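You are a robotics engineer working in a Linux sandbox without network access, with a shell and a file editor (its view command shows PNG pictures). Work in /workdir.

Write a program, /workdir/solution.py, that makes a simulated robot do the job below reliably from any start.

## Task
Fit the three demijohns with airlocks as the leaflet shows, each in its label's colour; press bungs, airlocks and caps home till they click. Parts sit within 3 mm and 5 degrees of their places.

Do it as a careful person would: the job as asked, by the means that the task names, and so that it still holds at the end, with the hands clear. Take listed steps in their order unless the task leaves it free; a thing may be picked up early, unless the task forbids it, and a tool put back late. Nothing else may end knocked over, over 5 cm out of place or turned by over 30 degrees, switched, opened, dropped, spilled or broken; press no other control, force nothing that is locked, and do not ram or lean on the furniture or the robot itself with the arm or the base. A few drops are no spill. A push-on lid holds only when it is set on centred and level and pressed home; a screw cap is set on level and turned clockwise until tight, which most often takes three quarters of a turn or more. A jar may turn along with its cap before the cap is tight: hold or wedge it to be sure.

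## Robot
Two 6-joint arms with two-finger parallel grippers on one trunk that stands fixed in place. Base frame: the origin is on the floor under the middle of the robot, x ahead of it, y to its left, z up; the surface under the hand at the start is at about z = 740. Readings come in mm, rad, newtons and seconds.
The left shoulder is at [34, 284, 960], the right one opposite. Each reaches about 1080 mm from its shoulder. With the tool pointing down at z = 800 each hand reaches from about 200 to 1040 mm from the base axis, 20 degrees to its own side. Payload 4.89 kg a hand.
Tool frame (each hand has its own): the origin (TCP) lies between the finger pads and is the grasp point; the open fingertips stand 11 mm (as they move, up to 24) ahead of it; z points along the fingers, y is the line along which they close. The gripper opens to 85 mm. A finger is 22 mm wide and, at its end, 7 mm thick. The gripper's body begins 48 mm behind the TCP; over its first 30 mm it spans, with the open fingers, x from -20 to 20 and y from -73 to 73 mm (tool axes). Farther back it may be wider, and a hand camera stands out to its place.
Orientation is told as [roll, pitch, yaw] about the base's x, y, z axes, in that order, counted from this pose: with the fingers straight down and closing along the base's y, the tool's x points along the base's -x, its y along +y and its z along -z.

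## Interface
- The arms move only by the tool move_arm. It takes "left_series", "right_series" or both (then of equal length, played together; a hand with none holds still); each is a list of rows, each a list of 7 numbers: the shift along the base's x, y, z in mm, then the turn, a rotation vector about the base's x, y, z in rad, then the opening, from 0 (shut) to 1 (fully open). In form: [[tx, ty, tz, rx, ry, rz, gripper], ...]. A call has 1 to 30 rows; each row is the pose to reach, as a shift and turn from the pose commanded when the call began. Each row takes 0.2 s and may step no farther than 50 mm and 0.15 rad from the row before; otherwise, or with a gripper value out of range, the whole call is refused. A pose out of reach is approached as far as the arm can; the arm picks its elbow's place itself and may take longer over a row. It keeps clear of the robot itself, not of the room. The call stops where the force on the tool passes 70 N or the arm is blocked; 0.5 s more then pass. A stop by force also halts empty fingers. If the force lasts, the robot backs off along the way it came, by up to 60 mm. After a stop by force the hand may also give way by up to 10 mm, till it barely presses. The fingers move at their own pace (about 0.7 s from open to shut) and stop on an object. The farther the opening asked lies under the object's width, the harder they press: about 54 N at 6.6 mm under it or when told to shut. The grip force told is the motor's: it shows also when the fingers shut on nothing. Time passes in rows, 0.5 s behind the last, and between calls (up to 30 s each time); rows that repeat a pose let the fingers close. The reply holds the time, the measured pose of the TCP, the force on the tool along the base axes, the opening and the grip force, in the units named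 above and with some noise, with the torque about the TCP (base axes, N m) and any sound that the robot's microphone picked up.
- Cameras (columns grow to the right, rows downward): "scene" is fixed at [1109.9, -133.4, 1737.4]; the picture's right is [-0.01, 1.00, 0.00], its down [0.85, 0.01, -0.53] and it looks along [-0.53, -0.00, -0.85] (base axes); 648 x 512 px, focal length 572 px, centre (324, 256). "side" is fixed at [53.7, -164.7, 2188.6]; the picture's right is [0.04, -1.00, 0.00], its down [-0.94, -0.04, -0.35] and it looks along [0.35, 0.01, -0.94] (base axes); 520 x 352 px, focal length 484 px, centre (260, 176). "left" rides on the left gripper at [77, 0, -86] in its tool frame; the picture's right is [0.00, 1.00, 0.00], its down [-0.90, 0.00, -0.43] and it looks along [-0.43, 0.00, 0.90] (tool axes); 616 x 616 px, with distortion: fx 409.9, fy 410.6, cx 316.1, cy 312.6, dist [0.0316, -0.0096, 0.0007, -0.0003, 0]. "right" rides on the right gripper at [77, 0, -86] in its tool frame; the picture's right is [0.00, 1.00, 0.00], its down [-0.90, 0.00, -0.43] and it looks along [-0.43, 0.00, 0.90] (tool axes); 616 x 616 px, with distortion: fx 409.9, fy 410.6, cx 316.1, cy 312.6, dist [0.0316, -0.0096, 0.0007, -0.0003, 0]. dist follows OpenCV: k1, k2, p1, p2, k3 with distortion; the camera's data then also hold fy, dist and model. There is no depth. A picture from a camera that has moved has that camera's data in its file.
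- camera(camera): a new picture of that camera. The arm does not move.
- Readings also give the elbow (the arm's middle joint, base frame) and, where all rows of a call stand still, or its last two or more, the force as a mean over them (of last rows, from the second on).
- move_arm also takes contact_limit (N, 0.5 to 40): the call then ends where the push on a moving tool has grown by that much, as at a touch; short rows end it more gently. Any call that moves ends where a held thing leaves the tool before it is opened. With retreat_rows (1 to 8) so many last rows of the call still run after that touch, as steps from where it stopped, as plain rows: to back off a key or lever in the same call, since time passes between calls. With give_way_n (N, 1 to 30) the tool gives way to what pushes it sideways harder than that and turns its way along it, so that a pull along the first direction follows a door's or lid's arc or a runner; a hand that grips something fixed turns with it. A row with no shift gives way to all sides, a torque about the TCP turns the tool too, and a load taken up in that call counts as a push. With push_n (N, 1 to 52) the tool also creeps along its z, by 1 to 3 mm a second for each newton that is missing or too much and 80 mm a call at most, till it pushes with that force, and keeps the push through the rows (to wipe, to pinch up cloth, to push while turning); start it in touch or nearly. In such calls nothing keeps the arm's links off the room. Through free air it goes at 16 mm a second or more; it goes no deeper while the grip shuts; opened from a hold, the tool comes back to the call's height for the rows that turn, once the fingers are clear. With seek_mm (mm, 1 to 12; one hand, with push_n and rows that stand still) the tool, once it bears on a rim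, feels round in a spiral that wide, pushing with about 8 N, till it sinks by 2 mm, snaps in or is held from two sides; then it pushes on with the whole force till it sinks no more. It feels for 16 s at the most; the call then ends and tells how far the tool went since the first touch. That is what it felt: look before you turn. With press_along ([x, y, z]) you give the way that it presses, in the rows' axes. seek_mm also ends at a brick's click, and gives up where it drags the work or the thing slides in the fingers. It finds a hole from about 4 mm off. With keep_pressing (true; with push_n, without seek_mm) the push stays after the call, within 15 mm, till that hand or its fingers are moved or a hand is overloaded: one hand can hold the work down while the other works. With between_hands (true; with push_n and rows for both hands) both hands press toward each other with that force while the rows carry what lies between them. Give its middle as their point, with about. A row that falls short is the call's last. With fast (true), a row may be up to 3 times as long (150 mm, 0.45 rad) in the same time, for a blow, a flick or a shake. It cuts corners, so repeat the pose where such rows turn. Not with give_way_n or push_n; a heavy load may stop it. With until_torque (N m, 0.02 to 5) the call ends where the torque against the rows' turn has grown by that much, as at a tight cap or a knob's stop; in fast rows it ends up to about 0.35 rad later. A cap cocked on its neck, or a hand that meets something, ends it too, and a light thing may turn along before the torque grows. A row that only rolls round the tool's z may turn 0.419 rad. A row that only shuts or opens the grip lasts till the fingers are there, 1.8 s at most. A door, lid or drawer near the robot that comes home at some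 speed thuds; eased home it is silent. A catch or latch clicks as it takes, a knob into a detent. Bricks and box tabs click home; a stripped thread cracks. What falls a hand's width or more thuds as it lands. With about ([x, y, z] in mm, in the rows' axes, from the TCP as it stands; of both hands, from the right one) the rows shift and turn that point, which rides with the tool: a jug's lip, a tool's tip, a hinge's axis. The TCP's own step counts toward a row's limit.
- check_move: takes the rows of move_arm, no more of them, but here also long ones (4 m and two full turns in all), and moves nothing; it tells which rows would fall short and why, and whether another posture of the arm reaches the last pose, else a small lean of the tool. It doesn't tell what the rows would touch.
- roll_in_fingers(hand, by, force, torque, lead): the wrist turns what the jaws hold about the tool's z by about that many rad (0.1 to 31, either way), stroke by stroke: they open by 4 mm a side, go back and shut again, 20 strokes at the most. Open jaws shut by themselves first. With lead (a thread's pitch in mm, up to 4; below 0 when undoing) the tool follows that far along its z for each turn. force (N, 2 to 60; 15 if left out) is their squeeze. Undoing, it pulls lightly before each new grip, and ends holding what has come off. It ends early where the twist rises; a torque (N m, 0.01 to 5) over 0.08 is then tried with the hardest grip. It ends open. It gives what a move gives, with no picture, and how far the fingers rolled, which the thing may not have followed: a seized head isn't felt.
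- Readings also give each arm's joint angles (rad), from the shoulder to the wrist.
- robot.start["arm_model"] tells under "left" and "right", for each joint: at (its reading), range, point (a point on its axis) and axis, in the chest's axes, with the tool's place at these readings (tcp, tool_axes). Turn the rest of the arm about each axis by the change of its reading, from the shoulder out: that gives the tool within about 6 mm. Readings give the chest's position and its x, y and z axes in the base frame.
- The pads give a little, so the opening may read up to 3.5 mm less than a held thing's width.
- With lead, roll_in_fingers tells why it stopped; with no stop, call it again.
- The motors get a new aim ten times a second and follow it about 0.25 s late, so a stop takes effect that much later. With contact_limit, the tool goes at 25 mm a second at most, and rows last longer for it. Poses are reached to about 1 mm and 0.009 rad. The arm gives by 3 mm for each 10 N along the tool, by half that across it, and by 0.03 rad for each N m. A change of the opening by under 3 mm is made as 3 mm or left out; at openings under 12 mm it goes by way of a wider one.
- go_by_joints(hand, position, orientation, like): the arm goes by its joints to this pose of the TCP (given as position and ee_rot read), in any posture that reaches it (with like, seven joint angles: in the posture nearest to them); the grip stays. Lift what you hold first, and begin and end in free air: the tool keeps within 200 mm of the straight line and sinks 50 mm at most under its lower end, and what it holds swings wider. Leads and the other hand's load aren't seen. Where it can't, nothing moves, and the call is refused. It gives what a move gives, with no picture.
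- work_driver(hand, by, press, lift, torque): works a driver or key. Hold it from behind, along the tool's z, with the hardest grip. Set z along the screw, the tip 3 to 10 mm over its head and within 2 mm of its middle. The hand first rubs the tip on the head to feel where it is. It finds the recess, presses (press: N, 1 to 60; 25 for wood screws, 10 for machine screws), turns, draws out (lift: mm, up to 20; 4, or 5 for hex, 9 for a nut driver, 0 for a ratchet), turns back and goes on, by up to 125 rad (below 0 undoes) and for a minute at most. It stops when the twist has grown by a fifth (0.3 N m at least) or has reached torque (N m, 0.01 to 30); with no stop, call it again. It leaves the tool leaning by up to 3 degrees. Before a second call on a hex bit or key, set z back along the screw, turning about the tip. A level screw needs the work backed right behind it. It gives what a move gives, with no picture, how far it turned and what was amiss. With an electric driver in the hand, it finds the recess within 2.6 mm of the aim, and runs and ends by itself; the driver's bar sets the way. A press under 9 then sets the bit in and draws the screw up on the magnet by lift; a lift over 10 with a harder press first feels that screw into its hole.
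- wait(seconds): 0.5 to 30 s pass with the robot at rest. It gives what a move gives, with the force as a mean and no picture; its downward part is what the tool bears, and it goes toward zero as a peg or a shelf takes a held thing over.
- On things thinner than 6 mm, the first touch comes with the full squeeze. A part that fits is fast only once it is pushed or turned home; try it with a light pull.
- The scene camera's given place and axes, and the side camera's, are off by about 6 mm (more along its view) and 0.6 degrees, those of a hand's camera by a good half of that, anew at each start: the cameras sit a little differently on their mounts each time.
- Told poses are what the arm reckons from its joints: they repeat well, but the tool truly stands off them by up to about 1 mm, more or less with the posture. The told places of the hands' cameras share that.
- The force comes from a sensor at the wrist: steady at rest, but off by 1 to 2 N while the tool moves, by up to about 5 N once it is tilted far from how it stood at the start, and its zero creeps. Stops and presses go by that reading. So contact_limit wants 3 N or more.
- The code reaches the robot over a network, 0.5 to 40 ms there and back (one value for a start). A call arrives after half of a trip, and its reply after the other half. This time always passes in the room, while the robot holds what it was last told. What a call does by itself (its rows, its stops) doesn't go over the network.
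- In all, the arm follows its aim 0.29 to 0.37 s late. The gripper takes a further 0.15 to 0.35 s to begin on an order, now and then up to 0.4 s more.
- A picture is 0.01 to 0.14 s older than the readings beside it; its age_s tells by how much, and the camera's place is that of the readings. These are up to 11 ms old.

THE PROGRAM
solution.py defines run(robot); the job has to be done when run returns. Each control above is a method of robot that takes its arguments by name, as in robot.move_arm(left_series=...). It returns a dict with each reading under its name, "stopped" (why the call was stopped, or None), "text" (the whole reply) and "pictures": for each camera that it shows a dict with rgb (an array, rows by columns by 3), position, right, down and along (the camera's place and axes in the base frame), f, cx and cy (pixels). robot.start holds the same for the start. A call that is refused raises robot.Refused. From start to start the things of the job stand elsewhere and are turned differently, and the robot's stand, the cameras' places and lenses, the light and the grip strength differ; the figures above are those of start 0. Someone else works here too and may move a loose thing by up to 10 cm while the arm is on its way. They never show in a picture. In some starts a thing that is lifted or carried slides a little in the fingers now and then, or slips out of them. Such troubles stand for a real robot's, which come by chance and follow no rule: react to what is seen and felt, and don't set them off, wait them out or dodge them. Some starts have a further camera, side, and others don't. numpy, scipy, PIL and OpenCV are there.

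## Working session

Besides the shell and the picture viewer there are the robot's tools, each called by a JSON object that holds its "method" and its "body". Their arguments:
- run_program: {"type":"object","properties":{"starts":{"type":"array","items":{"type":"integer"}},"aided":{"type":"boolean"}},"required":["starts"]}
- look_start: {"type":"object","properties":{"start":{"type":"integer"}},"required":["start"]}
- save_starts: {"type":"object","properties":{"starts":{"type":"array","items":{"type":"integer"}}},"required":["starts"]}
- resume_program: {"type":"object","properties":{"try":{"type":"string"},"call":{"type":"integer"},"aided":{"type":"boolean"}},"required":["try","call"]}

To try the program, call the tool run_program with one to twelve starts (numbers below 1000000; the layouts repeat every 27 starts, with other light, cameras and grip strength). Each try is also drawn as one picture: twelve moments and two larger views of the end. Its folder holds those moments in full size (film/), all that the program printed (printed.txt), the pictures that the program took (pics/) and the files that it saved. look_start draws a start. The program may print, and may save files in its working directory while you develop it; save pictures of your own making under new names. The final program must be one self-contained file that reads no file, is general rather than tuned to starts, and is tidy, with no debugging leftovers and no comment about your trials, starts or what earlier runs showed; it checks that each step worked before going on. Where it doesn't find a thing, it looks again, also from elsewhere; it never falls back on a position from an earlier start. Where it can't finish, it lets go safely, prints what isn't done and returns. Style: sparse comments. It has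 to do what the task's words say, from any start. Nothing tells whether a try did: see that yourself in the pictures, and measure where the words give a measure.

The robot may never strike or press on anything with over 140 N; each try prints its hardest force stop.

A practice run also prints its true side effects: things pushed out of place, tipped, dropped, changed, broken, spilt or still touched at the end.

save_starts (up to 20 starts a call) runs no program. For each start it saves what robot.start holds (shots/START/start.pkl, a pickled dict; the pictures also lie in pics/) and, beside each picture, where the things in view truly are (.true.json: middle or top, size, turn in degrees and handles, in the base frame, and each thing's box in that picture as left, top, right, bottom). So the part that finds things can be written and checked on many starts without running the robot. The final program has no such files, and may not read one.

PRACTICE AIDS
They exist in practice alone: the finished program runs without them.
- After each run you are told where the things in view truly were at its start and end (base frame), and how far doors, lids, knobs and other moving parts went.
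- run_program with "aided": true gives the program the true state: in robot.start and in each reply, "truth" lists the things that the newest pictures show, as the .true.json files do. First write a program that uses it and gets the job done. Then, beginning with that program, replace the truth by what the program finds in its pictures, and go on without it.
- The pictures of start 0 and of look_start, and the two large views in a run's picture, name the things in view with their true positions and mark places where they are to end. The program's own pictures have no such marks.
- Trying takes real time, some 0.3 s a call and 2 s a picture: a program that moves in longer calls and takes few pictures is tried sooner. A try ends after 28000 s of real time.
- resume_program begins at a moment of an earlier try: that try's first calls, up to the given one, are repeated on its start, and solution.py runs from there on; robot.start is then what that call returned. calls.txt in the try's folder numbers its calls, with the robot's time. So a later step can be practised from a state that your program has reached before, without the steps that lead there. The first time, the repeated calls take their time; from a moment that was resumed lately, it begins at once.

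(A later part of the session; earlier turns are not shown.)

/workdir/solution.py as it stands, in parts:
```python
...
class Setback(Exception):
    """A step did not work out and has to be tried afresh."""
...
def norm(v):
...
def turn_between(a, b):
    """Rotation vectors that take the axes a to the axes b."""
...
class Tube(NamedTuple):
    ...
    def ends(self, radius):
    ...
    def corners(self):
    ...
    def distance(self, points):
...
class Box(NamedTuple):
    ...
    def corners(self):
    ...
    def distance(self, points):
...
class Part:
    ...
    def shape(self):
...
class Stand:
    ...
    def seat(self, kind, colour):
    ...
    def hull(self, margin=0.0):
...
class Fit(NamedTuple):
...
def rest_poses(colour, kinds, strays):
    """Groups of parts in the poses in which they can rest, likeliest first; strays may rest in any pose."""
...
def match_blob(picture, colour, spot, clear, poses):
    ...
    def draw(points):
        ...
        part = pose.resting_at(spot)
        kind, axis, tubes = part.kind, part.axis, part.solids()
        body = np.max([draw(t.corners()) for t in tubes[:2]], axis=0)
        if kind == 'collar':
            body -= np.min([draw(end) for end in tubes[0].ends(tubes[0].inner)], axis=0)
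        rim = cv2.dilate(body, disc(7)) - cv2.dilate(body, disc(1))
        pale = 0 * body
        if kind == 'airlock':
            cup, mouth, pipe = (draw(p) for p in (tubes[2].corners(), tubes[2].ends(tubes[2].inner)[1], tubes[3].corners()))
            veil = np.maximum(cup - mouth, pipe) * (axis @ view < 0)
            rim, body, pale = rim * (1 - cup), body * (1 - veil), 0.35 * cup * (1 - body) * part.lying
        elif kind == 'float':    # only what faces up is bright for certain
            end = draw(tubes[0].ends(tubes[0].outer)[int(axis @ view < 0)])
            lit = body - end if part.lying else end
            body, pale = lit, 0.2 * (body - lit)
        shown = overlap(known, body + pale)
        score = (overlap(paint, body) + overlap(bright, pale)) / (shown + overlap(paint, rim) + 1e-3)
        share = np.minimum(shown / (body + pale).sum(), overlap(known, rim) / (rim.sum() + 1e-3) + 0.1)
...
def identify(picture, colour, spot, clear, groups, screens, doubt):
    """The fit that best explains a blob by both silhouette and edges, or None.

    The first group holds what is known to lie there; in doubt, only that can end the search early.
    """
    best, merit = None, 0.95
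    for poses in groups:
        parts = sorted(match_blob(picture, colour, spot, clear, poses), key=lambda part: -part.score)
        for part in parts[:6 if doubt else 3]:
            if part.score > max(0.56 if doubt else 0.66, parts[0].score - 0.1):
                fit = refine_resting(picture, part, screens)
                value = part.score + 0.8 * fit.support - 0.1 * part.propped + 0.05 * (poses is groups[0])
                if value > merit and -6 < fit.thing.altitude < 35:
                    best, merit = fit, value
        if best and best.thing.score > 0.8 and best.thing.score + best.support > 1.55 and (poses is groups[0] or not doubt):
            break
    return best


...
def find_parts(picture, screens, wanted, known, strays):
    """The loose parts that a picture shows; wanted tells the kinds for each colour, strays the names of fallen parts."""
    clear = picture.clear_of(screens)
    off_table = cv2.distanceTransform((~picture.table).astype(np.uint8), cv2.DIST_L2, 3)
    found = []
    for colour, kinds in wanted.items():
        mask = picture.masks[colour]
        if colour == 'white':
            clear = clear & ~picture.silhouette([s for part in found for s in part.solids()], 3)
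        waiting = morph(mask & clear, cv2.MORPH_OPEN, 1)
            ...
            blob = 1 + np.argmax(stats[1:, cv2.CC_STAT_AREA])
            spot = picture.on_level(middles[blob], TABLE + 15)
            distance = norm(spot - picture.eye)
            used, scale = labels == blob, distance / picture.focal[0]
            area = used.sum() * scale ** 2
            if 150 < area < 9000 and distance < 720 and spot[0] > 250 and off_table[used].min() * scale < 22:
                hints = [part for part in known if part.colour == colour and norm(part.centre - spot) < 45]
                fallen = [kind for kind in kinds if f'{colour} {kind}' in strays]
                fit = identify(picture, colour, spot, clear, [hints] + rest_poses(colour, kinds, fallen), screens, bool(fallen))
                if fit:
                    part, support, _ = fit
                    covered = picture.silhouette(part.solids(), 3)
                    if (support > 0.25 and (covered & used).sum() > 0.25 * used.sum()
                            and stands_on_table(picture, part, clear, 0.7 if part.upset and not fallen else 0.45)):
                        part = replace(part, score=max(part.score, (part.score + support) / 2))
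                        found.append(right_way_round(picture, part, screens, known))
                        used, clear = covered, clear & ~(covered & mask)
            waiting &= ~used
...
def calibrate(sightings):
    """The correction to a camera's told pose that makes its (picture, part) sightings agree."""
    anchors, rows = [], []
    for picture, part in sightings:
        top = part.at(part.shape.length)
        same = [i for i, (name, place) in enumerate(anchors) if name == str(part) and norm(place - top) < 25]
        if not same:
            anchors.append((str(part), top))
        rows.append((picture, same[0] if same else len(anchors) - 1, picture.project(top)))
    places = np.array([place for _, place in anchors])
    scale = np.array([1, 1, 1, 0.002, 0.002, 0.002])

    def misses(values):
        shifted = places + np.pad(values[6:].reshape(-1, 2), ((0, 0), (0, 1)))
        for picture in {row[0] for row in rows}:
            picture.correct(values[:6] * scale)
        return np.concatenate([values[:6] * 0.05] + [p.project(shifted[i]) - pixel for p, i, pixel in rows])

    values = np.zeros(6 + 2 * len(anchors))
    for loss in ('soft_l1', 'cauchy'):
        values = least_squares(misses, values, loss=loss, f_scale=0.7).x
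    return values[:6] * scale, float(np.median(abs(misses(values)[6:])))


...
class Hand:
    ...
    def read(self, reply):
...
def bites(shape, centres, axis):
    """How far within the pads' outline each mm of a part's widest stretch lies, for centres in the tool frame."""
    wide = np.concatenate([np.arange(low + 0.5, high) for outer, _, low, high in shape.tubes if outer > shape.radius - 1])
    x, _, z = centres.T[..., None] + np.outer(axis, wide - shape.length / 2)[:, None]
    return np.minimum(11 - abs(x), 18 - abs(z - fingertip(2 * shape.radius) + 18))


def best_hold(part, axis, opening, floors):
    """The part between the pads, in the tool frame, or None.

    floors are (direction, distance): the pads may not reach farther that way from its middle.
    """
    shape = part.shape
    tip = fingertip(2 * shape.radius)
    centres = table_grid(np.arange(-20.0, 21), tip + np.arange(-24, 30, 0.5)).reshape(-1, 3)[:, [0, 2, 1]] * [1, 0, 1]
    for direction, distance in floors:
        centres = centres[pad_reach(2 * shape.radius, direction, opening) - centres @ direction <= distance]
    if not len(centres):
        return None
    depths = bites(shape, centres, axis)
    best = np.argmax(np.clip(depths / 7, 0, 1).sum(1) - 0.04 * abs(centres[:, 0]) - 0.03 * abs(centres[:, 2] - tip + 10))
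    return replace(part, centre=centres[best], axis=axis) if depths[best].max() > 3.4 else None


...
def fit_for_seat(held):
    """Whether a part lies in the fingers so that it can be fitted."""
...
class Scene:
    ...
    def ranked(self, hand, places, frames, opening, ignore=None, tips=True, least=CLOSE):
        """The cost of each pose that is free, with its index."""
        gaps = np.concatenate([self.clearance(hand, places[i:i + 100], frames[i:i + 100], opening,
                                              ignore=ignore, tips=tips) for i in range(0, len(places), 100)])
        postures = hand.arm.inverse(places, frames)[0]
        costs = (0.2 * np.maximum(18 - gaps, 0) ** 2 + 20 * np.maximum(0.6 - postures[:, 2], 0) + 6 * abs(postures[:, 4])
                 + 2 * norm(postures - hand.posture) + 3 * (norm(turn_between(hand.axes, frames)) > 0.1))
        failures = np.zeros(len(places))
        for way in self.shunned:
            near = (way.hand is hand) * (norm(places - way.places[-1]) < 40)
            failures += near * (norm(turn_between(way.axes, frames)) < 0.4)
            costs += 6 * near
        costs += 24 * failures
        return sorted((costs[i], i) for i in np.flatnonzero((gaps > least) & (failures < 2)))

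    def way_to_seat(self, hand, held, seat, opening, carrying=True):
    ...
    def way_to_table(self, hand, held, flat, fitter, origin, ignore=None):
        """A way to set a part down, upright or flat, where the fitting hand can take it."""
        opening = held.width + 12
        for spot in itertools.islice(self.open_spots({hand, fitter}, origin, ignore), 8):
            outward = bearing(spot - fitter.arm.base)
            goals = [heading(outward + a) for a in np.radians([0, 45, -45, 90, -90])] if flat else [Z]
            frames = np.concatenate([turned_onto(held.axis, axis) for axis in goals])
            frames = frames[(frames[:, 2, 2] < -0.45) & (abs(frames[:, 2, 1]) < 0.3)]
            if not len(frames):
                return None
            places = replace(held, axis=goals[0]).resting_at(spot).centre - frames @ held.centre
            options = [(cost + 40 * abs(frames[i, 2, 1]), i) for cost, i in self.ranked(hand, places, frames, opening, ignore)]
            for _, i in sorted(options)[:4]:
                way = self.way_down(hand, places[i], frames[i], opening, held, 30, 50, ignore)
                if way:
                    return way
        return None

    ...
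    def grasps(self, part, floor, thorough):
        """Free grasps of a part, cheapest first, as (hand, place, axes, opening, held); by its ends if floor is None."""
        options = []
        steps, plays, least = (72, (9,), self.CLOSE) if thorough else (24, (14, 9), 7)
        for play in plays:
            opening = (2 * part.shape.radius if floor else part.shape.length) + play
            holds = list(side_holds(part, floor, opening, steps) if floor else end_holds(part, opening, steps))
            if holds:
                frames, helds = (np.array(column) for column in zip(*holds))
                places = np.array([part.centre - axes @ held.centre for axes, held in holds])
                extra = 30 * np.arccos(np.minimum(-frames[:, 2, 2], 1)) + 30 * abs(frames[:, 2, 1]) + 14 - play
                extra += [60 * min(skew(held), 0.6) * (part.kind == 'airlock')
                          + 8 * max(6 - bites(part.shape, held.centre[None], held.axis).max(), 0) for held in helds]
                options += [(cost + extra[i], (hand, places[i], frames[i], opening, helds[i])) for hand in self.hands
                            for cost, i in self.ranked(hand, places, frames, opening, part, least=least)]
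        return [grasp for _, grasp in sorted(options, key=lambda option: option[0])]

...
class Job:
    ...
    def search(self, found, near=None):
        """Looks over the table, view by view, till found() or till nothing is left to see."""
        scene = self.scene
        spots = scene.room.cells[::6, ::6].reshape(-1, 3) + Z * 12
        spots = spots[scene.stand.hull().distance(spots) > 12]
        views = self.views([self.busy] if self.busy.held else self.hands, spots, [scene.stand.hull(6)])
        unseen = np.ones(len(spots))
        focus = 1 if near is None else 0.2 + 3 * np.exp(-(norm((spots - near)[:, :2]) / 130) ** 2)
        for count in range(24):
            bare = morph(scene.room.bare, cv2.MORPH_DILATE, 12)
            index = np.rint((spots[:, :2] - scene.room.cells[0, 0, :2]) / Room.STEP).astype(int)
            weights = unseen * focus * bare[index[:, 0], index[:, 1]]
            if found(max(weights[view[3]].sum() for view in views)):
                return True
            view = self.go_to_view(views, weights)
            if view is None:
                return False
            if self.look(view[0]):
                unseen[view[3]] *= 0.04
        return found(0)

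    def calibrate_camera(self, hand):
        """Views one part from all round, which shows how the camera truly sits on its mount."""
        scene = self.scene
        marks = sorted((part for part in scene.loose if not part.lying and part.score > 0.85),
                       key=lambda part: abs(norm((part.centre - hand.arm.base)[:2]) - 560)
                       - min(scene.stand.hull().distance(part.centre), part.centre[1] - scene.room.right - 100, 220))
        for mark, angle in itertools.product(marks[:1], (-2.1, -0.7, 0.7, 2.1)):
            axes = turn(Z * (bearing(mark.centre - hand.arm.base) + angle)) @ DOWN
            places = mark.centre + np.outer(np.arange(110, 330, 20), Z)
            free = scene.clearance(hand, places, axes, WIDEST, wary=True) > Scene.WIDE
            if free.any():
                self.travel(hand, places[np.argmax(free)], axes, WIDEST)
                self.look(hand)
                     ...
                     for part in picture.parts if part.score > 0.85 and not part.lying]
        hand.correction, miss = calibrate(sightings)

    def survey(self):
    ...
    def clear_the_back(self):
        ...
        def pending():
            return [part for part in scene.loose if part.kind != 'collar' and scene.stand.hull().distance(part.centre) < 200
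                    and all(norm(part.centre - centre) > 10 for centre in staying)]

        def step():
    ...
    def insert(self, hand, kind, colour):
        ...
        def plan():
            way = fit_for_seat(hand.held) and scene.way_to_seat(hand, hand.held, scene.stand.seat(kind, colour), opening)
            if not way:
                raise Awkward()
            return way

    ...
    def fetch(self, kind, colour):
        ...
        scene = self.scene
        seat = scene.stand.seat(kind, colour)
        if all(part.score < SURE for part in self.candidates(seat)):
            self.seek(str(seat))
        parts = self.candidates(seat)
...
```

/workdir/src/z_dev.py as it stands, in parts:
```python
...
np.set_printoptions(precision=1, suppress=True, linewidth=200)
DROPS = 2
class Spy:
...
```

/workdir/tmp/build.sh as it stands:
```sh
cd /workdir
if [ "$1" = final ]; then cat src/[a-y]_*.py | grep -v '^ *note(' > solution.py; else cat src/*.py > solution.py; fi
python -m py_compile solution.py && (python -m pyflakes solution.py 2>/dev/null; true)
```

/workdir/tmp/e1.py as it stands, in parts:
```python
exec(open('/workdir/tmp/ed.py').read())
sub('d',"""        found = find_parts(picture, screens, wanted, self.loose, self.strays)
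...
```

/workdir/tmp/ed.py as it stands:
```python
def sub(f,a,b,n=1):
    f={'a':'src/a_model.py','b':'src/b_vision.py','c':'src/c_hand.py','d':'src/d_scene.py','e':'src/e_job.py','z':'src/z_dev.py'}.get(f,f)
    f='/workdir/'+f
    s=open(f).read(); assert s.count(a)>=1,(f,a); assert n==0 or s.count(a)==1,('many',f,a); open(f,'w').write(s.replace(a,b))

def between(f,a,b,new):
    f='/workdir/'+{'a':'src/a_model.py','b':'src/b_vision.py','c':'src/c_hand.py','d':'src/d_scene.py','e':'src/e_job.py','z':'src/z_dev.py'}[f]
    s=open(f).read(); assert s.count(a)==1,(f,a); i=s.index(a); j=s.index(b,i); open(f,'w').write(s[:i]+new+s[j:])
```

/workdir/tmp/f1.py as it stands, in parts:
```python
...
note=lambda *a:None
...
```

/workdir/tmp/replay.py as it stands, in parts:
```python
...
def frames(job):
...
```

```bash
cd /workdir; python - <<'E'
exec(open('/workdir/tmp/ed.py').read())
sub('e',"for count in range(24):","for _ in range(24):")
sub('e',"""        hand.correction, miss = calibrate(sightings)
        note('calibrated', hand, len(sightings), miss)""","""        hand.correction = calibrate(sightings)
        note('calibrated', hand, len(sightings))""")
sub('b',"""    return values[:6] * scale, float(np.median(abs(misses(values)[6:])))""","""    if np.median(abs(misses(values)[6:])) > 1.0:
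        raise Setback('the views of the table do not agree')
    return values[:6] * scale""")
sub('b',"""            cup, mouth, pipe = (draw(p) for p in (tubes[2].corners(), tubes[2].ends(tubes[2].inner)[1], tubes[3].corners()))
""","""            cup, pipe = (draw(tube.corners()) for tube in tubes[2:])
            mouth = draw(tubes[2].ends(tubes[2].inner)[1])
""")
sub('b',"""        if best and best.thing.score > 0.8 and best.thing.score + best.support > 1.55 and (poses is groups[0] or not doubt):
            break""","""        plain = best and best.thing.score > 0.8 and best.thing.score + best.support > 1.55
        if plain and (poses is groups[0] or not doubt):
            break""")
sub('b','''"""The loose parts that a picture shows; wanted tells the kinds for each colour, strays the names of fallen parts."""''','''"""The loose parts in a picture; wanted tells the kinds for each colour, strays the names of fallen parts."""''')
sub('b',"""                fit = identify(picture, colour, spot, clear, [hints] + rest_poses(colour, kinds, fallen), screens, bool(fallen))
""","""                groups = [hints] + rest_poses(colour, kinds, fallen)
                fit = identify(picture, colour, spot, clear, groups, screens, bool(fallen))
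""")
sub('d',"""    wide = np.concatenate([np.arange(low + 0.5, high) for outer, _, low, high in shape.tubes if outer > shape.radius - 1])
""","""    wide = np.concatenate([np.arange(low + 0.5, high) for outer, _, low, high in shape.tubes
                           if outer > shape.radius - 1])
""")
sub('d',"""    best = np.argmax(np.clip(depths / 7, 0, 1).sum(1) - 0.04 * abs(centres[:, 0]) - 0.03 * abs(centres[:, 2] - tip + 10))
""","""    off_centre = 0.04 * abs(centres[:, 0]) + 0.03 * abs(centres[:, 2] - tip + 10)
    best = np.argmax(np.clip(depths / 7, 0, 1).sum(1) - off_centre)
""")
sub('d',"""        costs = (0.2 * np.maximum(18 - gaps, 0) ** 2 + 20 * np.maximum(0.6 - postures[:, 2], 0) + 6 * abs(postures[:, 4])
                 + 2 * norm(postures - hand.posture) + 3 * (norm(turn_between(hand.axes, frames)) > 0.1))""","""        costs = (0.2 * np.maximum(18 - gaps, 0) ** 2 + 20 * np.maximum(0.6 - postures[:, 2], 0)
                 + 6 * abs(postures[:, 4]) + 2 * norm(postures - hand.posture)
                 + 3 * (norm(turn_between(hand.axes, frames)) > 0.1))""")
sub('d',"""            options = [(cost + 40 * abs(frames[i, 2, 1]), i) for cost, i in self.ranked(hand, places, frames, opening, ignore)]
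""","""            options = [(cost + 40 * abs(frames[i, 2, 1]), i)
                       for cost, i in self.ranked(hand, places, frames, opening, ignore)]
""")
sub('d','''"""Free grasps of a part, cheapest first, as (hand, place, axes, opening, held); by its ends if floor is None."""''','''"""Free grasps as (hand, place, axes, opening, held), cheapest first; by the part's ends if floor is None."""''')
sub('e',"""            return [part for part in scene.loose if part.kind != 'collar' and scene.stand.hull().distance(part.centre) < 200
                    and all(""","""            return [part for part in scene.loose
                    if part.kind != 'collar' and scene.stand.hull().distance(part.centre) < 200
                    and all(""")
sub('e',"""            way = fit_for_seat(hand.held) and scene.way_to_seat(hand, hand.held, scene.stand.seat(kind, colour), opening)
""","""            seat = scene.stand.seat(kind, colour)
            way = fit_for_seat(hand.held) and scene.way_to_seat(hand, hand.held, seat, opening)
""")
sub('z',"DROPS = 2","DROPS = 0")
E
bash tmp/build.sh final; awk 'length>120{print FILENAME": "FNR": "length}' solution.py; bash tmp/build.sh; python tmp/f1.py 3 2>&1 | tail -5
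```

```text
3 [ 770. -240.] r0/33 r15/18 l15/39 r0/21 r0/15 r0/53 r0/21 Sr15/24 r15/39 r0/53 r0/60 r15/19 r0/42 r15/17 r0/42 6
```

{"method": "run_program", "body": {"starts": [100,101,102,103,104,105,106,107,108,109], "aided": false}}

```text
start 100: the program ran to its end; ended at 1320 s after 569 calls; force stops 0; side effects: none; picture: runs/023_start100/film.png
truly, at the start (base frame, mm): red neck collar middle [896.0, 169.0, 746.0], turned 129.0 degrees; bell float middle [931.0, -19.0, 755.0], turned 42.0 degrees; yellow neck collar middle [949.0, -199.0, 746.0], turned -147.0 degrees; bell float middle [714.0, -33.0, 755.0], turned 97.0 degrees; blue neck collar middle [502.0, -26.0, 746.0], turned 69.0 degrees; bell float middle [723.0, -89.0, 755.0], turned 28.0 degrees; red bung middle [704.0, 92.0, 754.0], turned 94.0 degrees; red airlock middle [518.0, -360.0, 759.0], turned -9.0 degrees; red dust cap middle [700.0, -636.0, 750.0], turned 20.0 degrees; yellow bung middle [606.0, -101.0, 754.0], turned 163.0 degrees; yellow airlock middle [663.0, -180.0, 759.0], turned -86.0 degrees; yellow dust cap middle [555.0, -272.0, 750.0], turned 43.0 degrees; blue bung middle [1023.0, 80.0, 754.0], turned 86.0 degrees; blue airlock middle [731.0, -477.0, 759.0], turned 152.0 degrees; blue dust cap middle [1024.0, -497.0, 750.0], turned -113.0 degrees; demijohn stand middle [820.0, -190.0, 827.0], turned -90.0 degrees
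truly, at the end (base frame, mm): red neck collar middle [819.0, -70.0, 898.0], turned 128.0 degrees; bell float middle [820.0, -72.0, 964.0], turned 41.0 degrees; yellow neck collar middle [820.0, -191.0, 898.0], turned 93.0 degrees; bell float middle [820.0, -191.0, 964.0], turned 98.0 degrees; blue neck collar middle [820.0, -311.0, 898.0], turned 69.0 degrees; bell float middle [821.0, -309.0, 964.0], turned 28.0 degrees; red bung middle [820.0, -70.0, 914.0], turned 95.0 degrees; red airlock middle [820.0, -70.0, 942.0], turned 151.0 degrees; red dust cap middle [820.0, -70.0, 976.0], turned 15.0 degrees; yellow bung middle [820.0, -190.0, 914.0], turned 164.0 degrees; yellow airlock middle [820.0, -190.0, 942.0], turned -179.0 degrees; yellow dust cap middle [820.0, -190.0, 976.0], turned 45.0 degrees; blue bung middle [820.0, -310.0, 914.0], turned 87.0 degrees; blue airlock middle [820.0, -310.0, 942.0], turned -178.0 degrees; blue dust cap middle [820.0, -310.0, 976.0], turned -110.0 degrees
Trying again: the yellow airlock is not home
Trying again: the yellow airlock is not on the table
Trying again: the yellow airlock is not home
Trying again: the yellow airlock is not on the table
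Trying again: the yellow airlock is not home
Trying again: the yellow airlock is not on the table
All three demijohns are fitted.
calls 569 pics 156 clock 1320 real 1442 in robot 1090

start 101: the program ran to its end; ended at 907 s after 394 calls; force stops 0; side effects: none; picture: runs/023_start101/film.png
truly, at the start (base frame, mm): red neck collar middle [632.0, 139.0, 746.0], turned 115.0 degrees; bell float middle [590.0, -357.0, 755.0], turned -77.0 degrees; yellow neck collar middle [779.0, 162.0, 746.0], turned -21.0 degrees; bell float middle [586.0, 54.0, 755.0], turned -170.0 degrees; blue neck collar middle [882.0, -51.0, 746.0], turned 75.0 degrees; bell float middle [877.0, -257.0, 755.0], turned 133.0 degrees; red bung middle [895.0, 140.0, 754.0], turned -50.0 degrees; red airlock middle [954.0, -452.0, 759.0], turned -50.0 degrees; red dust cap middle [920.0, -330.0, 750.0], turned -160.0 degrees; yellow bung middle [462.0, -95.0, 754.0], turned 65.0 degrees; yellow airlock middle [763.0, -633.0, 759.0], turned -134.0 degrees; yellow dust cap middle [664.0, -494.0, 750.0], turned 31.0 degrees; blue bung middle [504.0, 1.0, 754.0], turned 103.0 degrees; blue airlock middle [583.0, -207.0, 759.0], turned 51.0 degrees; blue dust cap middle [652.0, -408.0, 750.0], turned 4.0 degrees; demijohn stand middle [770.0, -140.0, 827.0], turned -90.0 degrees
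truly, at the end (base frame, mm): red neck collar middle [769.0, -21.0, 898.0], turned 114.0 degrees; bell float middle [771.0, -19.0, 964.0], turned -78.0 degrees; yellow neck collar middle [770.0, -140.0, 898.0], turned -21.0 degrees; bell float middle [770.0, -140.0, 964.0], turned -170.0 degrees; blue neck collar middle [771.0, -260.0, 898.0], turned -26.0 degrees; bell float middle [770.0, -261.0, 964.0], turned 3.0 degrees; red bung middle [770.0, -20.0, 914.0], turned -51.0 degrees; red airlock middle [770.0, -20.0, 942.0], turned -171.0 degrees; red dust cap middle [770.0, -20.0, 976.0], turned -159.0 degrees; yellow bung middle [770.0, -140.0, 914.0], turned 65.0 degrees; yellow airlock middle [770.0, -140.0, 942.0], turned -150.0 degrees; yellow dust cap middle [770.0, -140.0, 976.0], turned 31.0 degrees; blue bung middle [770.0, -260.0, 914.0], turned 104.0 degrees; blue airlock middle [770.0, -260.0, 942.0], turned 148.0 degrees; blue dust cap middle [770.0, -260.0, 976.0], turned 2.0 degrees
Trying again: the blue collar is not between the fingers
All three demijohns are fitted.
calls 394 pics 92 clock 906 real 1134 in robot 848

start 102: the program ran to its end; ended at 826 s after 385 calls; force stops 0; side effects: none; picture: runs/023_start102/film.png
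truly, at the start (base frame, mm): red neck collar middle [622.0, 182.0, 746.0], turned 143.0 degrees; bell float middle [370.0, -89.0, 755.0], turned 110.0 degrees; yellow neck collar middle [816.0, -75.0, 746.0], turned -26.0 degrees; bell float middle [836.0, -197.0, 755.0], turned -37.0 degrees; blue neck collar middle [369.0, 16.0, 746.0], turned 58.0 degrees; bell float middle [428.0, -505.0, 755.0], turned 23.0 degrees; red bung middle [663.0, 65.0, 754.0], turned -122.0 degrees; red airlock middle [365.0, -345.0, 759.0], turned -52.0 degrees; red dust cap middle [524.0, -387.0, 750.0], turned -138.0 degrees; yellow bung middle [542.0, -31.0, 754.0], turned 60.0 degrees; yellow airlock middle [816.0, -461.0, 759.0], turned 171.0 degrees; yellow dust cap middle [626.0, -539.0, 750.0], turned -74.0 degrees; blue bung middle [615.0, -14.0, 754.0], turned -77.0 degrees; blue airlock middle [819.0, -349.0, 759.0], turned -54.0 degrees; blue dust cap middle [525.0, -244.0, 750.0], turned -97.0 degrees; demijohn stand middle [670.0, -240.0, 827.0], turned -90.0 degrees
truly, at the end (base frame, mm): red neck collar middle [670.0, -119.0, 898.0], turned 143.0 degrees; bell float middle [671.0, -240.0, 964.0], turned 109.0 degrees; yellow neck collar middle [669.0, -240.0, 898.0], turned -26.0 degrees; bell float middle [671.0, -358.0, 964.0], turned -37.0 degrees; blue neck collar middle [669.0, -360.0, 898.0], turned 58.0 degrees; bell float middle [670.0, -119.0, 964.0], turned 24.0 degrees; red bung middle [670.0, -120.0, 914.0], turned -122.0 degrees; red airlock middle [670.0, -120.0, 942.0], turned 179.0 degrees; red dust cap middle [670.0, -120.0, 976.0], turned -137.0 degrees; yellow bung middle [670.0, -240.0, 914.0], turned 60.0 degrees; yellow airlock middle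 [670.0, -240.0, 942.0], turned 130.0 degrees; yellow dust cap middle [670.0, -240.0, 976.0], turned -75.0 degrees; blue bung middle [670.0, -360.0, 914.0], turned -77.0 degrees; blue airlock middle [670.0, -359.0, 942.0], turned 151.0 degrees; blue dust cap middle [670.0, -359.0, 976.0], turned -96.0 degrees
Trying again: the yellow airlock is not between the fingers
All three demijohns are fitted.
calls 385 pics 93 clock 826 real 1059 in robot 795

start 103: the program ran to its end; ended at 1174 s after 622 calls; force stops 2, the hardest at 85 N; side effects: none; picture: runs/023_start103/film.png
truly, at the start (base frame, mm): red neck collar middle [788.0, -67.0, 746.0], turned 166.0 degrees; bell float middle [486.0, -2.0, 755.0], turned -87.0 degrees; yellow neck collar middle [396.0, 2.0, 746.0], turned -108.0 degrees; bell float middle [475.0, 48.0, 755.0], turned 38.0 degrees; blue neck collar middle [765.0, 198.0, 746.0], turned 155.0 degrees; bell float middle [512.0, -69.0, 755.0], turned 69.0 degrees; red bung middle [457.0, 222.0, 754.0], turned 108.0 degrees; red airlock middle [581.0, -387.0, 759.0], turned 95.0 degrees; red dust cap middle [394.0, -296.0, 750.0], turned -108.0 degrees; yellow bung middle [553.0, 236.0, 754.0], turned -3.0 degrees; yellow airlock middle [838.0, -452.0, 759.0], turned -161.0 degrees; yellow dust cap middle [604.0, -605.0, 750.0], turned -125.0 degrees; blue bung middle [417.0, -125.0, 754.0], turned 164.0 degrees; blue airlock middle [617.0, -517.0, 759.0], turned 65.0 degrees; blue dust cap middle [786.0, -270.0, 750.0], turned 59.0 degrees; demijohn stand middle [670.0, -140.0, 827.0], turned -90.0 degrees
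truly, at the end (base frame, mm): red neck collar middle [670.0, -20.0, 898.0], turned 67.0 degrees; bell float middle [670.0, -140.0, 964.0], turned -86.0 degrees; yellow neck collar middle [671.0, -139.0, 898.0], turned -107.0 degrees; bell float middle [671.0, -20.0, 964.0], turned 38.0 degrees; blue neck collar middle [670.0, -260.0, 898.0], turned 135.0 degrees; bell float middle [668.0, -262.0, 964.0], turned 70.0 degrees; red bung middle [670.0, -20.0, 914.0], turned 107.0 degrees; red airlock middle [670.0, -20.0, 942.0], turned -155.0 degrees; red dust cap middle [670.0, -20.0, 976.0], turned -110.0 degrees; yellow bung middle [670.0, -140.0, 914.0], turned -3.0 degrees; yellow airlock middle [670.0, -140.0, 942.0], turned -165.0 degrees; yellow dust cap middle [670.0, -140.0, 976.0], turned -124.0 degrees; blue bung middle [670.0, -260.0, 914.0], turned 165.0 degrees; blue airlock middle [670.0, -260.0, 942.0], turned 173.0 degrees; blue dust cap middle [670.0, -260.0, 976.0], turned 59.0 degrees
Trying again: the blue collar does not go in
Trying again: the blue collar does not go in
Trying again: the blue collar does not go in
Trying again: the blue collar does not go in
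Trying again: the blue collar does not go in
Trying again: the blue collar does not go in
Trying again: the blue collar does not go in
Trying again: the blue collar does not go in
All three demijohns are fitted.
calls 622 pics 156 clock 1174 real 1445 in robot 1120

start 104: the program ran to its end; ended at 862 s after 391 calls; force stops 1, the hardest at 70 N; side effects: none; picture: runs/023_start104/film.png
truly, at the start (base frame, mm): red neck collar middle [907.0, 46.0, 746.0], turned 91.0 degrees; bell float middle [968.0, -342.0, 755.0], turned -76.0 degrees; yellow neck collar middle [771.0, 223.0, 746.0], turned 147.0 degrees; bell float middle [722.0, -176.0, 755.0], turned -86.0 degrees; blue neck collar middle [956.0, -102.0, 746.0], turned 120.0 degrees; bell float middle [675.0, -561.0, 755.0], turned -23.0 degrees; red bung middle [659.0, -215.0, 754.0], turned -68.0 degrees; red airlock middle [756.0, -576.0, 759.0], turned 123.0 degrees; red dust cap middle [657.0, -298.0, 750.0], turned -112.0 degrees; yellow bung middle [938.0, 202.0, 754.0], turned 80.0 degrees; yellow airlock middle [757.0, -477.0, 759.0], turned 52.0 degrees; yellow dust cap middle [956.0, -627.0, 750.0], turned 153.0 degrees; blue bung middle [652.0, 79.0, 754.0], turned -82.0 degrees; blue airlock middle [735.0, -709.0, 759.0], turned -44.0 degrees; blue dust cap middle [664.0, -99.0, 750.0], turned 55.0 degrees
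truly, at the end (base frame, mm): red neck collar middle [820.0, -70.0, 898.0], turned 91.0 degrees; bell float middle [821.0, -310.0, 964.0], turned -75.0 degrees; yellow neck collar middle [820.0, -190.0, 898.0], turned 148.0 degrees; bell float middle [820.0, -191.0, 964.0], turned -86.0 degrees; blue neck collar middle [820.0, -310.0, 898.0], turned -120.0 degrees; bell float middle [821.0, -70.0, 964.0], turned -24.0 degrees; red bung middle [820.0, -70.0, 914.0], turned -70.0 degrees; red airlock middle [820.0, -70.0, 942.0], turned 179.0 degrees; red dust cap middle [820.0, -70.0, 976.0], turned -112.0 degrees; yellow bung middle [820.0, -190.0, 914.0], turned 47.0 degrees; yellow airlock middle [820.0, -190.0, 942.0], turned 179.0 degrees; yellow dust cap middle [820.0, -190.0, 976.0], turned 153.0 degrees; blue bung middle [820.0, -310.0, 914.0], turned -80.0 degrees; blue airlock middle [820.0, -310.0, 942.0], turned 165.0 degrees; blue dust cap middle [820.0, -310.0, 976.0], turned 60.0 degrees
All three demijohns are fitted.
calls 391 pics 92 clock 862 real 1081 in robot 808

start 105: the program ran to its end; ended at 1004 s after 436 calls; force stops 1, the hardest at 70 N; side effects: none; picture: runs/023_start105/film.png
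truly, at the start (base frame, mm): red neck collar middle [788.0, 268.0, 746.0], turned 151.0 degrees; bell float middle [845.0, 135.0, 755.0], turned -134.0 degrees; yellow neck collar middle [948.0, -45.0, 746.0], turned -44.0 degrees; bell float middle [690.0, 44.0, 755.0], turned -7.0 degrees; blue neck collar middle [685.0, 305.0, 746.0], turned -50.0 degrees; bell float middle [690.0, -214.0, 755.0], turned -146.0 degrees; red bung middle [950.0, 303.0, 754.0], turned 174.0 degrees; red airlock middle [609.0, -434.0, 759.0], turned -154.0 degrees; red dust cap middle [595.0, -168.0, 750.0], turned -2.0 degrees; yellow bung middle [905.0, 174.0, 754.0], turned 106.0 degrees; yellow airlock middle [966.0, -241.0, 759.0], turned 102.0 degrees; yellow dust cap middle [789.0, -447.0, 750.0], turned 153.0 degrees; blue bung middle [693.0, -59.0, 754.0], turned -56.0 degrees; blue airlock middle [964.0, -550.0, 759.0], turned -73.0 degrees; blue dust cap middle [660.0, 124.0, 750.0], turned 12.0 degrees; demijohn stand middle [820.0, -90.0, 827.0], turned -90.0 degrees
truly, at the end (base frame, mm): red neck collar middle [821.0, 30.0, 898.0], turned 151.0 degrees; bell float middle [821.0, 30.0, 964.0], turned 62.0 degrees; yellow neck collar middle [819.0, -91.0, 898.0], turned 37.0 degrees; bell float middle [820.0, -91.0, 964.0], turned -9.0 degrees; blue neck collar middle [820.0, -211.0, 898.0], turned 115.0 degrees; bell float middle [821.0, -210.0, 964.0], turned -145.0 degrees; red bung middle [820.0, 30.0, 914.0], turned 173.0 degrees; red airlock middle [820.0, 30.0, 942.0], turned -170.0 degrees; red dust cap middle [820.0, 30.0, 976.0], turned -153.0 degrees; yellow bung middle [820.0, -90.0, 914.0], turned 107.0 degrees; yellow airlock middle [820.0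, -90.0, 942.0], turned 179.0 degrees; yellow dust cap middle [820.0, -90.0, 976.0], turned 151.0 degrees; blue bung middle [820.0, -210.0, 914.0], turned -58.0 degrees; blue airlock middle [820.0, -210.0, 942.0], turned -169.0 degrees; blue dust cap middle [820.0, -210.0, 976.0], turned 11.0 degrees
Trying again: the white float is not in the fingers
All three demijohns are fitted.
calls 436 pics 106 clock 1004 real 1228 in robot 971

start 106: the program ran to its end; ended at 1245 s after 424 calls; force stops 0; side effects: none; picture: runs/023_start106/film.png
truly, at the start (base frame, mm): red neck collar middle [823.0, 97.0, 746.0], turned 91.0 degrees; bell float middle [495.0, -258.0, 755.0], turned -123.0 degrees; yellow neck collar middle [843.0, -154.0, 746.0], turned -168.0 degrees; bell float middle [488.0, -342.0, 755.0], turned -124.0 degrees; blue neck collar middle [656.0, 236.0, 746.0], turned 178.0 degrees; bell float middle [622.0, -167.0, 755.0], turned -77.0 degrees; red bung middle [835.0, 0.0, 754.0], turned 166.0 degrees; red airlock middle [579.0, -321.0, 759.0], turned 142.0 degrees; red dust cap middle [788.0, -673.0, 750.0], turned -31.0 degrees; yellow bung middle [471.0, 170.0, 754.0], turned 179.0 degrees; yellow airlock middle [863.0, -462.0, 759.0], turned 136.0 degrees; yellow dust cap middle [696.0, -478.0, 750.0], turned 171.0 degrees; blue bung middle [901.0, 122.0, 754.0], turned 91.0 degrees; blue airlock middle [459.0, -515.0, 759.0], turned 74.0 degrees; blue dust cap middle [582.0, -57.0, 750.0], turned -76.0 degrees; demijohn stand middle [720.0, -190.0, 827.0], turned -90.0 degrees
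truly, at the end (base frame, mm): red neck collar middle [721.0, -70.0, 898.0], turned 91.0 degrees; bell float middle [721.0, -190.0, 964.0], turned -121.0 degrees; yellow neck collar middle [721.0, -189.0, 898.0], turned -168.0 degrees; bell float middle [488.0, -342.0, 755.0], turned -124.0 degrees; blue neck collar middle [721.0, -310.0, 898.0], turned 178.0 degrees; bell float middle [720.0, -311.0, 964.0], turned -77.0 degrees; red bung middle [794.0, -38.0, 762.0], turned 41.0 degrees; red airlock middle [579.0, -321.0, 759.0], turned 142.0 degrees; red dust cap middle [788.0, -673.0, 750.0], turned -31.0 degrees; yellow bung middle [720.0, -190.0, 914.0], turned 179.0 degrees; yellow airlock middle [720.0, -190.0, 942.0], turned -149.0 degrees; yellow dust cap middle [720.0, -190.0, 976.0], turned 175.0 degrees; blue bung middle [720.0, -310.0, 914.0], turned 61.0 degrees; blue airlock middle [720.0, -310.0, 942.0], turned -180.0 degrees; blue dust cap middle [720.0, -310.0, 976.0], turned -76.0 degrees
Trying again: the red bung is not in the fingers
Trying again: there is no free grasp of the red bung
Trying again: the red bung is not between the fingers
Trying again: things keep changing
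Trying again: the red bung is not between the fingers
Trying again: the red bung is not between the fingers
Trying again: the red bung is not between the fingers
Trying again: the red bung is not between the fingers
Trying again: there is no free grasp of the red bung
Not done: red bung, red airlock, red float, red cap
calls 424 pics 124 clock 1245 real 1434 in robot 924

start 107: the program ran to its end; ended at 806 s after 368 calls; force stops 1, the hardest at 70 N; side effects: none; picture: runs/023_start107/film.png
truly, at the start (base frame, mm): red neck collar middle [607.0, 17.0, 746.0], turned 94.0 degrees; bell float middle [491.0, -176.0, 755.0], turned 79.0 degrees; yellow neck collar middle [723.0, 10.0, 746.0], turned 1.0 degrees; bell float middle [595.0, -579.0, 755.0], turned 177.0 degrees; blue neck collar middle [907.0, -148.0, 746.0], turned -56.0 degrees; bell float middle [677.0, -357.0, 755.0], turned 8.0 degrees; red bung middle [883.0, -258.0, 754.0], turned -72.0 degrees; red airlock middle [640.0, -273.0, 759.0], turned -179.0 degrees; red dust cap middle [938.0, -391.0, 750.0], turned -35.0 degrees; yellow bung middle [568.0, 117.0, 754.0], turned 17.0 degrees; yellow airlock middle [912.0, -633.0, 759.0], turned 45.0 degrees; yellow dust cap middle [649.0, -429.0, 750.0], turned -42.0 degrees; blue bung middle [504.0, 16.0, 754.0], turned -48.0 degrees; blue airlock middle [493.0, -503.0, 759.0], turned -17.0 degrees; blue dust cap middle [705.0, -534.0, 750.0], turned -75.0 degrees; demijohn stand middle [770.0, -240.0, 827.0], turned -90.0 degrees
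truly, at the end (base frame, mm): red neck collar middle [769.0, -120.0, 898.0], turned 94.0 degrees; yellow neck collar middle [770.0, -240.0, 898.0], turned 1.0 degrees; bell float middle [770.0, -119.0, 964.0], turned -177.0 degrees; blue neck collar middle [770.0, -359.0, 898.0], turned -55.0 degrees; bell float middle [771.0, -359.0, 964.0], turned 8.0 degrees; red bung middle [770.0, -120.0, 914.0], turned 46.0 degrees; red airlock middle [770.0, -120.0, 942.0], turned -162.0 degrees; red dust cap middle [770.0, -120.0, 976.0], turned -30.0 degrees; yellow bung middle [770.0, -240.0, 914.0], turned 15.0 degrees; yellow airlock middle [770.0, -239.0, 942.0], turned -179.0 degrees; yellow dust cap middle [770.0, -239.0, 976.0], turned -42.0 degrees; blue bung middle [770.0, -360.0, 914.0], turned -46.0 degrees; blue airlock middle [770.0, -360.0, 942.0], turned 180.0 degrees; blue dust cap middle [770.0, -359.0, 976.0], turned -75.0 degrees
All three demijohns are fitted.
calls 368 pics 88 clock 806 real 1053 in robot 770

start 108: the program ran to its end; ended at 1090 s after 465 calls; force stops 0; side effects: none; picture: runs/023_start108/film.png
truly, at the start (base frame, mm): red neck collar middle [566.0, -29.0, 746.0], turned -90.0 degrees; bell float middle [467.0, -51.0, 755.0], turned 118.0 degrees; yellow neck collar middle [790.0, -106.0, 746.0], turned -110.0 degrees; bell float middle [413.0, 74.0, 755.0], turned -44.0 degrees; blue neck collar middle [622.0, 290.0, 746.0], turned 112.0 degrees; bell float middle [623.0, -352.0, 755.0], turned 97.0 degrees; red bung middle [686.0, 120.0, 754.0], turned 135.0 degrees; red airlock middle [834.0, -229.0, 759.0], turned -160.0 degrees; red dust cap middle [520.0, -213.0, 750.0], turned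 154.0 degrees; yellow bung middle [867.0, 89.0, 754.0], turned 144.0 degrees; yellow airlock middle [841.0, -313.0, 759.0], turned -11.0 degrees; yellow dust cap middle [532.0, -574.0, 750.0], turned 56.0 degrees; blue bung middle [459.0, 15.0, 754.0], turned -114.0 degrees; blue airlock middle [572.0, -435.0, 759.0], turned -101.0 degrees; blue dust cap middle [387.0, -211.0, 750.0], turned -5.0 degrees; demijohn stand middle [670.0, -140.0, 827.0], turned -90.0 degrees
truly, at the end (base frame, mm): red neck collar middle [670.0, -20.0, 898.0], turned -90.0 degrees; bell float middle [671.0, -140.0, 964.0], turned 119.0 degrees; yellow neck collar middle [670.0, -139.0, 898.0], turned 129.0 degrees; bell float middle [671.0, -19.0, 964.0], turned -44.0 degrees; blue neck collar middle [670.0, -260.0, 898.0], turned 111.0 degrees; bell float middle [671.0, -259.0, 964.0], turned 97.0 degrees; red bung middle [670.0, -20.0, 914.0], turned 135.0 degrees; red airlock middle [670.0, -20.0, 942.0], turned -165.0 degrees; red dust cap middle [670.0, -20.0, 976.0], turned 153.0 degrees; yellow bung middle [670.0, -140.0, 914.0], turned 143.0 degrees; yellow airlock middle [670.0, -140.0, 942.0], turned 170.0 degrees; yellow dust cap middle [670.0, -140.0, 976.0], turned 60.0 degrees; blue bung middle [670.0, -260.0, 914.0], turned -116.0 degrees; blue airlock middle [670.0, -260.0, 942.0], turned -180.0 degrees; blue dust cap middle [670.0, -260.0, 976.0], turned -3.0 degrees
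Trying again: the red collar is not in the fingers
Trying again: the yellow airlock is not in the fingers
Trying again: things keep changing
All three demijohns are fitted.
calls 465 pics 120 clock 1090 real 1265 in robot 951

start 109: the program ran to its end; ended at 895 s after 404 calls; force stops 2, the hardest at 70 N; side effects: none; picture: runs/023_start109/film.png
truly, at the start (base frame, mm): red neck collar middle [843.0, 191.0, 746.0], turned 26.0 degrees; bell float middle [955.0, 26.0, 755.0], turned -172.0 degrees; yellow neck collar middle [661.0, -60.0, 746.0], turned -13.0 degrees; bell float middle [671.0, 76.0, 755.0], turned 154.0 degrees; blue neck collar middle [889.0, -88.0, 746.0], turned 87.0 degrees; bell float middle [722.0, -393.0, 755.0], turned -63.0 degrees; red bung middle [587.0, 87.0, 754.0], turned 91.0 degrees; red airlock middle [613.0, -542.0, 759.0], turned -116.0 degrees; red dust cap middle [918.0, -452.0, 750.0], turned 178.0 degrees; yellow bung middle [759.0, 141.0, 754.0], turned 165.0 degrees; yellow airlock middle [701.0, -461.0, 759.0], turned -165.0 degrees; yellow dust cap middle [537.0, -399.0, 750.0], turned -21.0 degrees; blue bung middle [577.0, -155.0, 754.0], turned -140.0 degrees; blue airlock middle [912.0, -197.0, 759.0], turned -27.0 degrees; blue dust cap middle [504.0, -153.0, 750.0], turned -8.0 degrees; demijohn stand middle [770.0, -140.0, 827.0], turned -90.0 degrees
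truly, at the end (base frame, mm): red neck collar middle [771.0, -21.0, 898.0], turned 26.0 degrees; bell float middle [770.0, -20.0, 964.0], turned -172.0 degrees; yellow neck collar middle [770.0, -140.0, 898.0], turned -13.0 degrees; bell float middle [770.0, -140.0, 964.0], turned 154.0 degrees; blue neck collar middle [770.0, -260.0, 898.0], turned -33.0 degrees; bell float middle [771.0, -260.0, 964.0], turned -64.0 degrees; red bung middle [770.0, -20.0, 914.0], turned 90.0 degrees; red airlock middle [770.0, -20.0, 942.0], turned -165.0 degrees; red dust cap middle [770.0, -20.0, 976.0], turned 177.0 degrees; yellow bung middle [770.0, -140.0, 914.0], turned 165.0 degrees; yellow airlock middle [770.0, -140.0, 942.0], turned -165.0 degrees; yellow dust cap middle [770.0, -140.0, 976.0], turned -18.0 degrees; blue bung middle [770.0, -260.0, 914.0], turned -138.0 degrees; blue airlock middle [770.0, -260.0, 942.0], turned -169.0 degrees; blue dust cap middle [770.0, -260.0, 976.0], turned -12.0 degrees
All three demijohns are fitted.
calls 404 pics 103 clock 895 real 1118 in robot 828
```

```bash
cd /workdir; cat tmp/log.sh; grep -n "=====\|!!!" runs/023_start103/log.txt | head -30; echo; grep -n "=====\|!!!" runs/023_start100/log.txt | head -40
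```

```text
# log.sh RUN:START [FROM_CALL [TO_CALL]]
f=$(ls -d /workdir/runs/$(printf %03d ${1%:*})_start${1#*:})/log.txt
awk -v a=${2:-0} -v b=${3:-99999} '{n=substr($1,2)+0} /^\[/ && n>=a && n<=b' $f | grep -v 'changed by as much' | grep -v '\. stops so far: [^|]*$' | sed 's/; the commanded pose .*//; s/  */ /g; s/\[ /[/g; s/ \]/]/g' | cut -c1-${W:-190}
47:[50 p20 135s] ===== collar blue real 309 in robot 89
73:[77 p27 207s] !!! Trying again: the blue collar does not go in
99:[101 p33 234s] !!! Trying again: the blue collar does not go in
125:[126 p39 271s] !!! Trying again: the blue collar does not go in
151:[150 p45 302s] !!! Trying again: the blue collar does not go in
177:[173 p51 331s] !!! Trying again: the blue collar does not go in
203:[194 p57 357s] !!! Trying again: the blue collar does not go in
229:[219 p63 394s] !!! Trying again: the blue collar does not go in
255:[240 p69 419s] !!! Trying again: the blue collar does not go in
271:[270 p77 482s] ===== collar yellow real 714 in robot 451
290:[305 p89 560s] ===== collar red real 799 in robot 517
302:[324 p94 597s] ===== bung blue real 836 in robot 549
320:[354 p99 656s] ===== bung yellow real 900 in robot 606
337:[382 p104 705s] ===== bung red real 951 in robot 654
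354:[411 p109 756s] ===== airlock blue real 1017 in robot 714
367:[432 p113 798s] ===== airlock yellow real 1059 in robot 754
381:[451 p117 844s] ===== airlock red real 1104 in robot 797
395:[472 p121 898s] ===== float blue real 1155 in robot 845
407:[492 p126 940s] ===== float yellow real 1192 in robot 879
419:[511 p131 976s] ===== float red real 1225 in robot 910
431:[529 p136 1011s] ===== cap blue real 1254 in robot 938
447:[551 p141 1054s] ===== cap yellow real 1306 in robot 987
466:[580 p147 1104s] ===== cap red real 1366 in robot 1046
485:[608 p154 1150s] ===== cap blue real 1420 in robot 1096
493:[622 p156 1174s] !!! All three demijohns are fitted.
494:[622 p156 1174s] !!! calls 622 pics 156 clock 1174 real 1445 in robot 1120

38:[39 p16 104s] ===== collar blue real 282 in robot 70
49:[58 p21 175s] ===== collar yellow real 340 in robot 117
61:[79 p26 216s] ===== collar red real 378 in robot 152
72:[99 p31 257s] ===== bung blue real 413 in robot 184
95:[147 p40 359s] ===== bung yellow real 515 in robot 276
114:[176 p45 413s] ===== bung red real 584 in robot 339
133:[206 p50 471s] ===== airlock blue real 663 in robot 405
149:[228 p55 521s] ===== airlock yellow real 708 in robot 448
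165:[255 p60 588s] !!! Trying again: the yellow airlock is not home
179:[301 p80 703s] !!! Trying again: the yellow airlock is not on the table
184:[310 p82 727s] !!! Trying again: the yellow airlock is not home
197:[352 p100 832s] !!! Trying again: the yellow airlock is not on the table
202:[361 p102 857s] !!! Trying again: the yellow airlock is not home
214:[403 p119 955s] !!! Trying again: the yellow airlock is not on the table
221:[414 p121 982s] ===== airlock red real 1114 in robot 780
236:[440 p126 1050s] ===== float blue real 1179 in robot 843
248:[459 p131 1097s] ===== float yellow real 1223 in robot 883
260:[477 p136 1135s] ===== float red real 1259 in robot 914
272:[499 p141 1185s] ===== cap blue real 1299 in robot 952
285:[519 p145 1232s] ===== cap yellow real 1344 in robot 997
299:[538 p149 1266s] ===== cap red real 1388 in robot 1039
318:[569 p156 1320s] !!! All three demijohns are fitted.
319:[569 p156 1320s] !!! calls 569 pics 156 clock 1320 real 1442 in robot 1090
```

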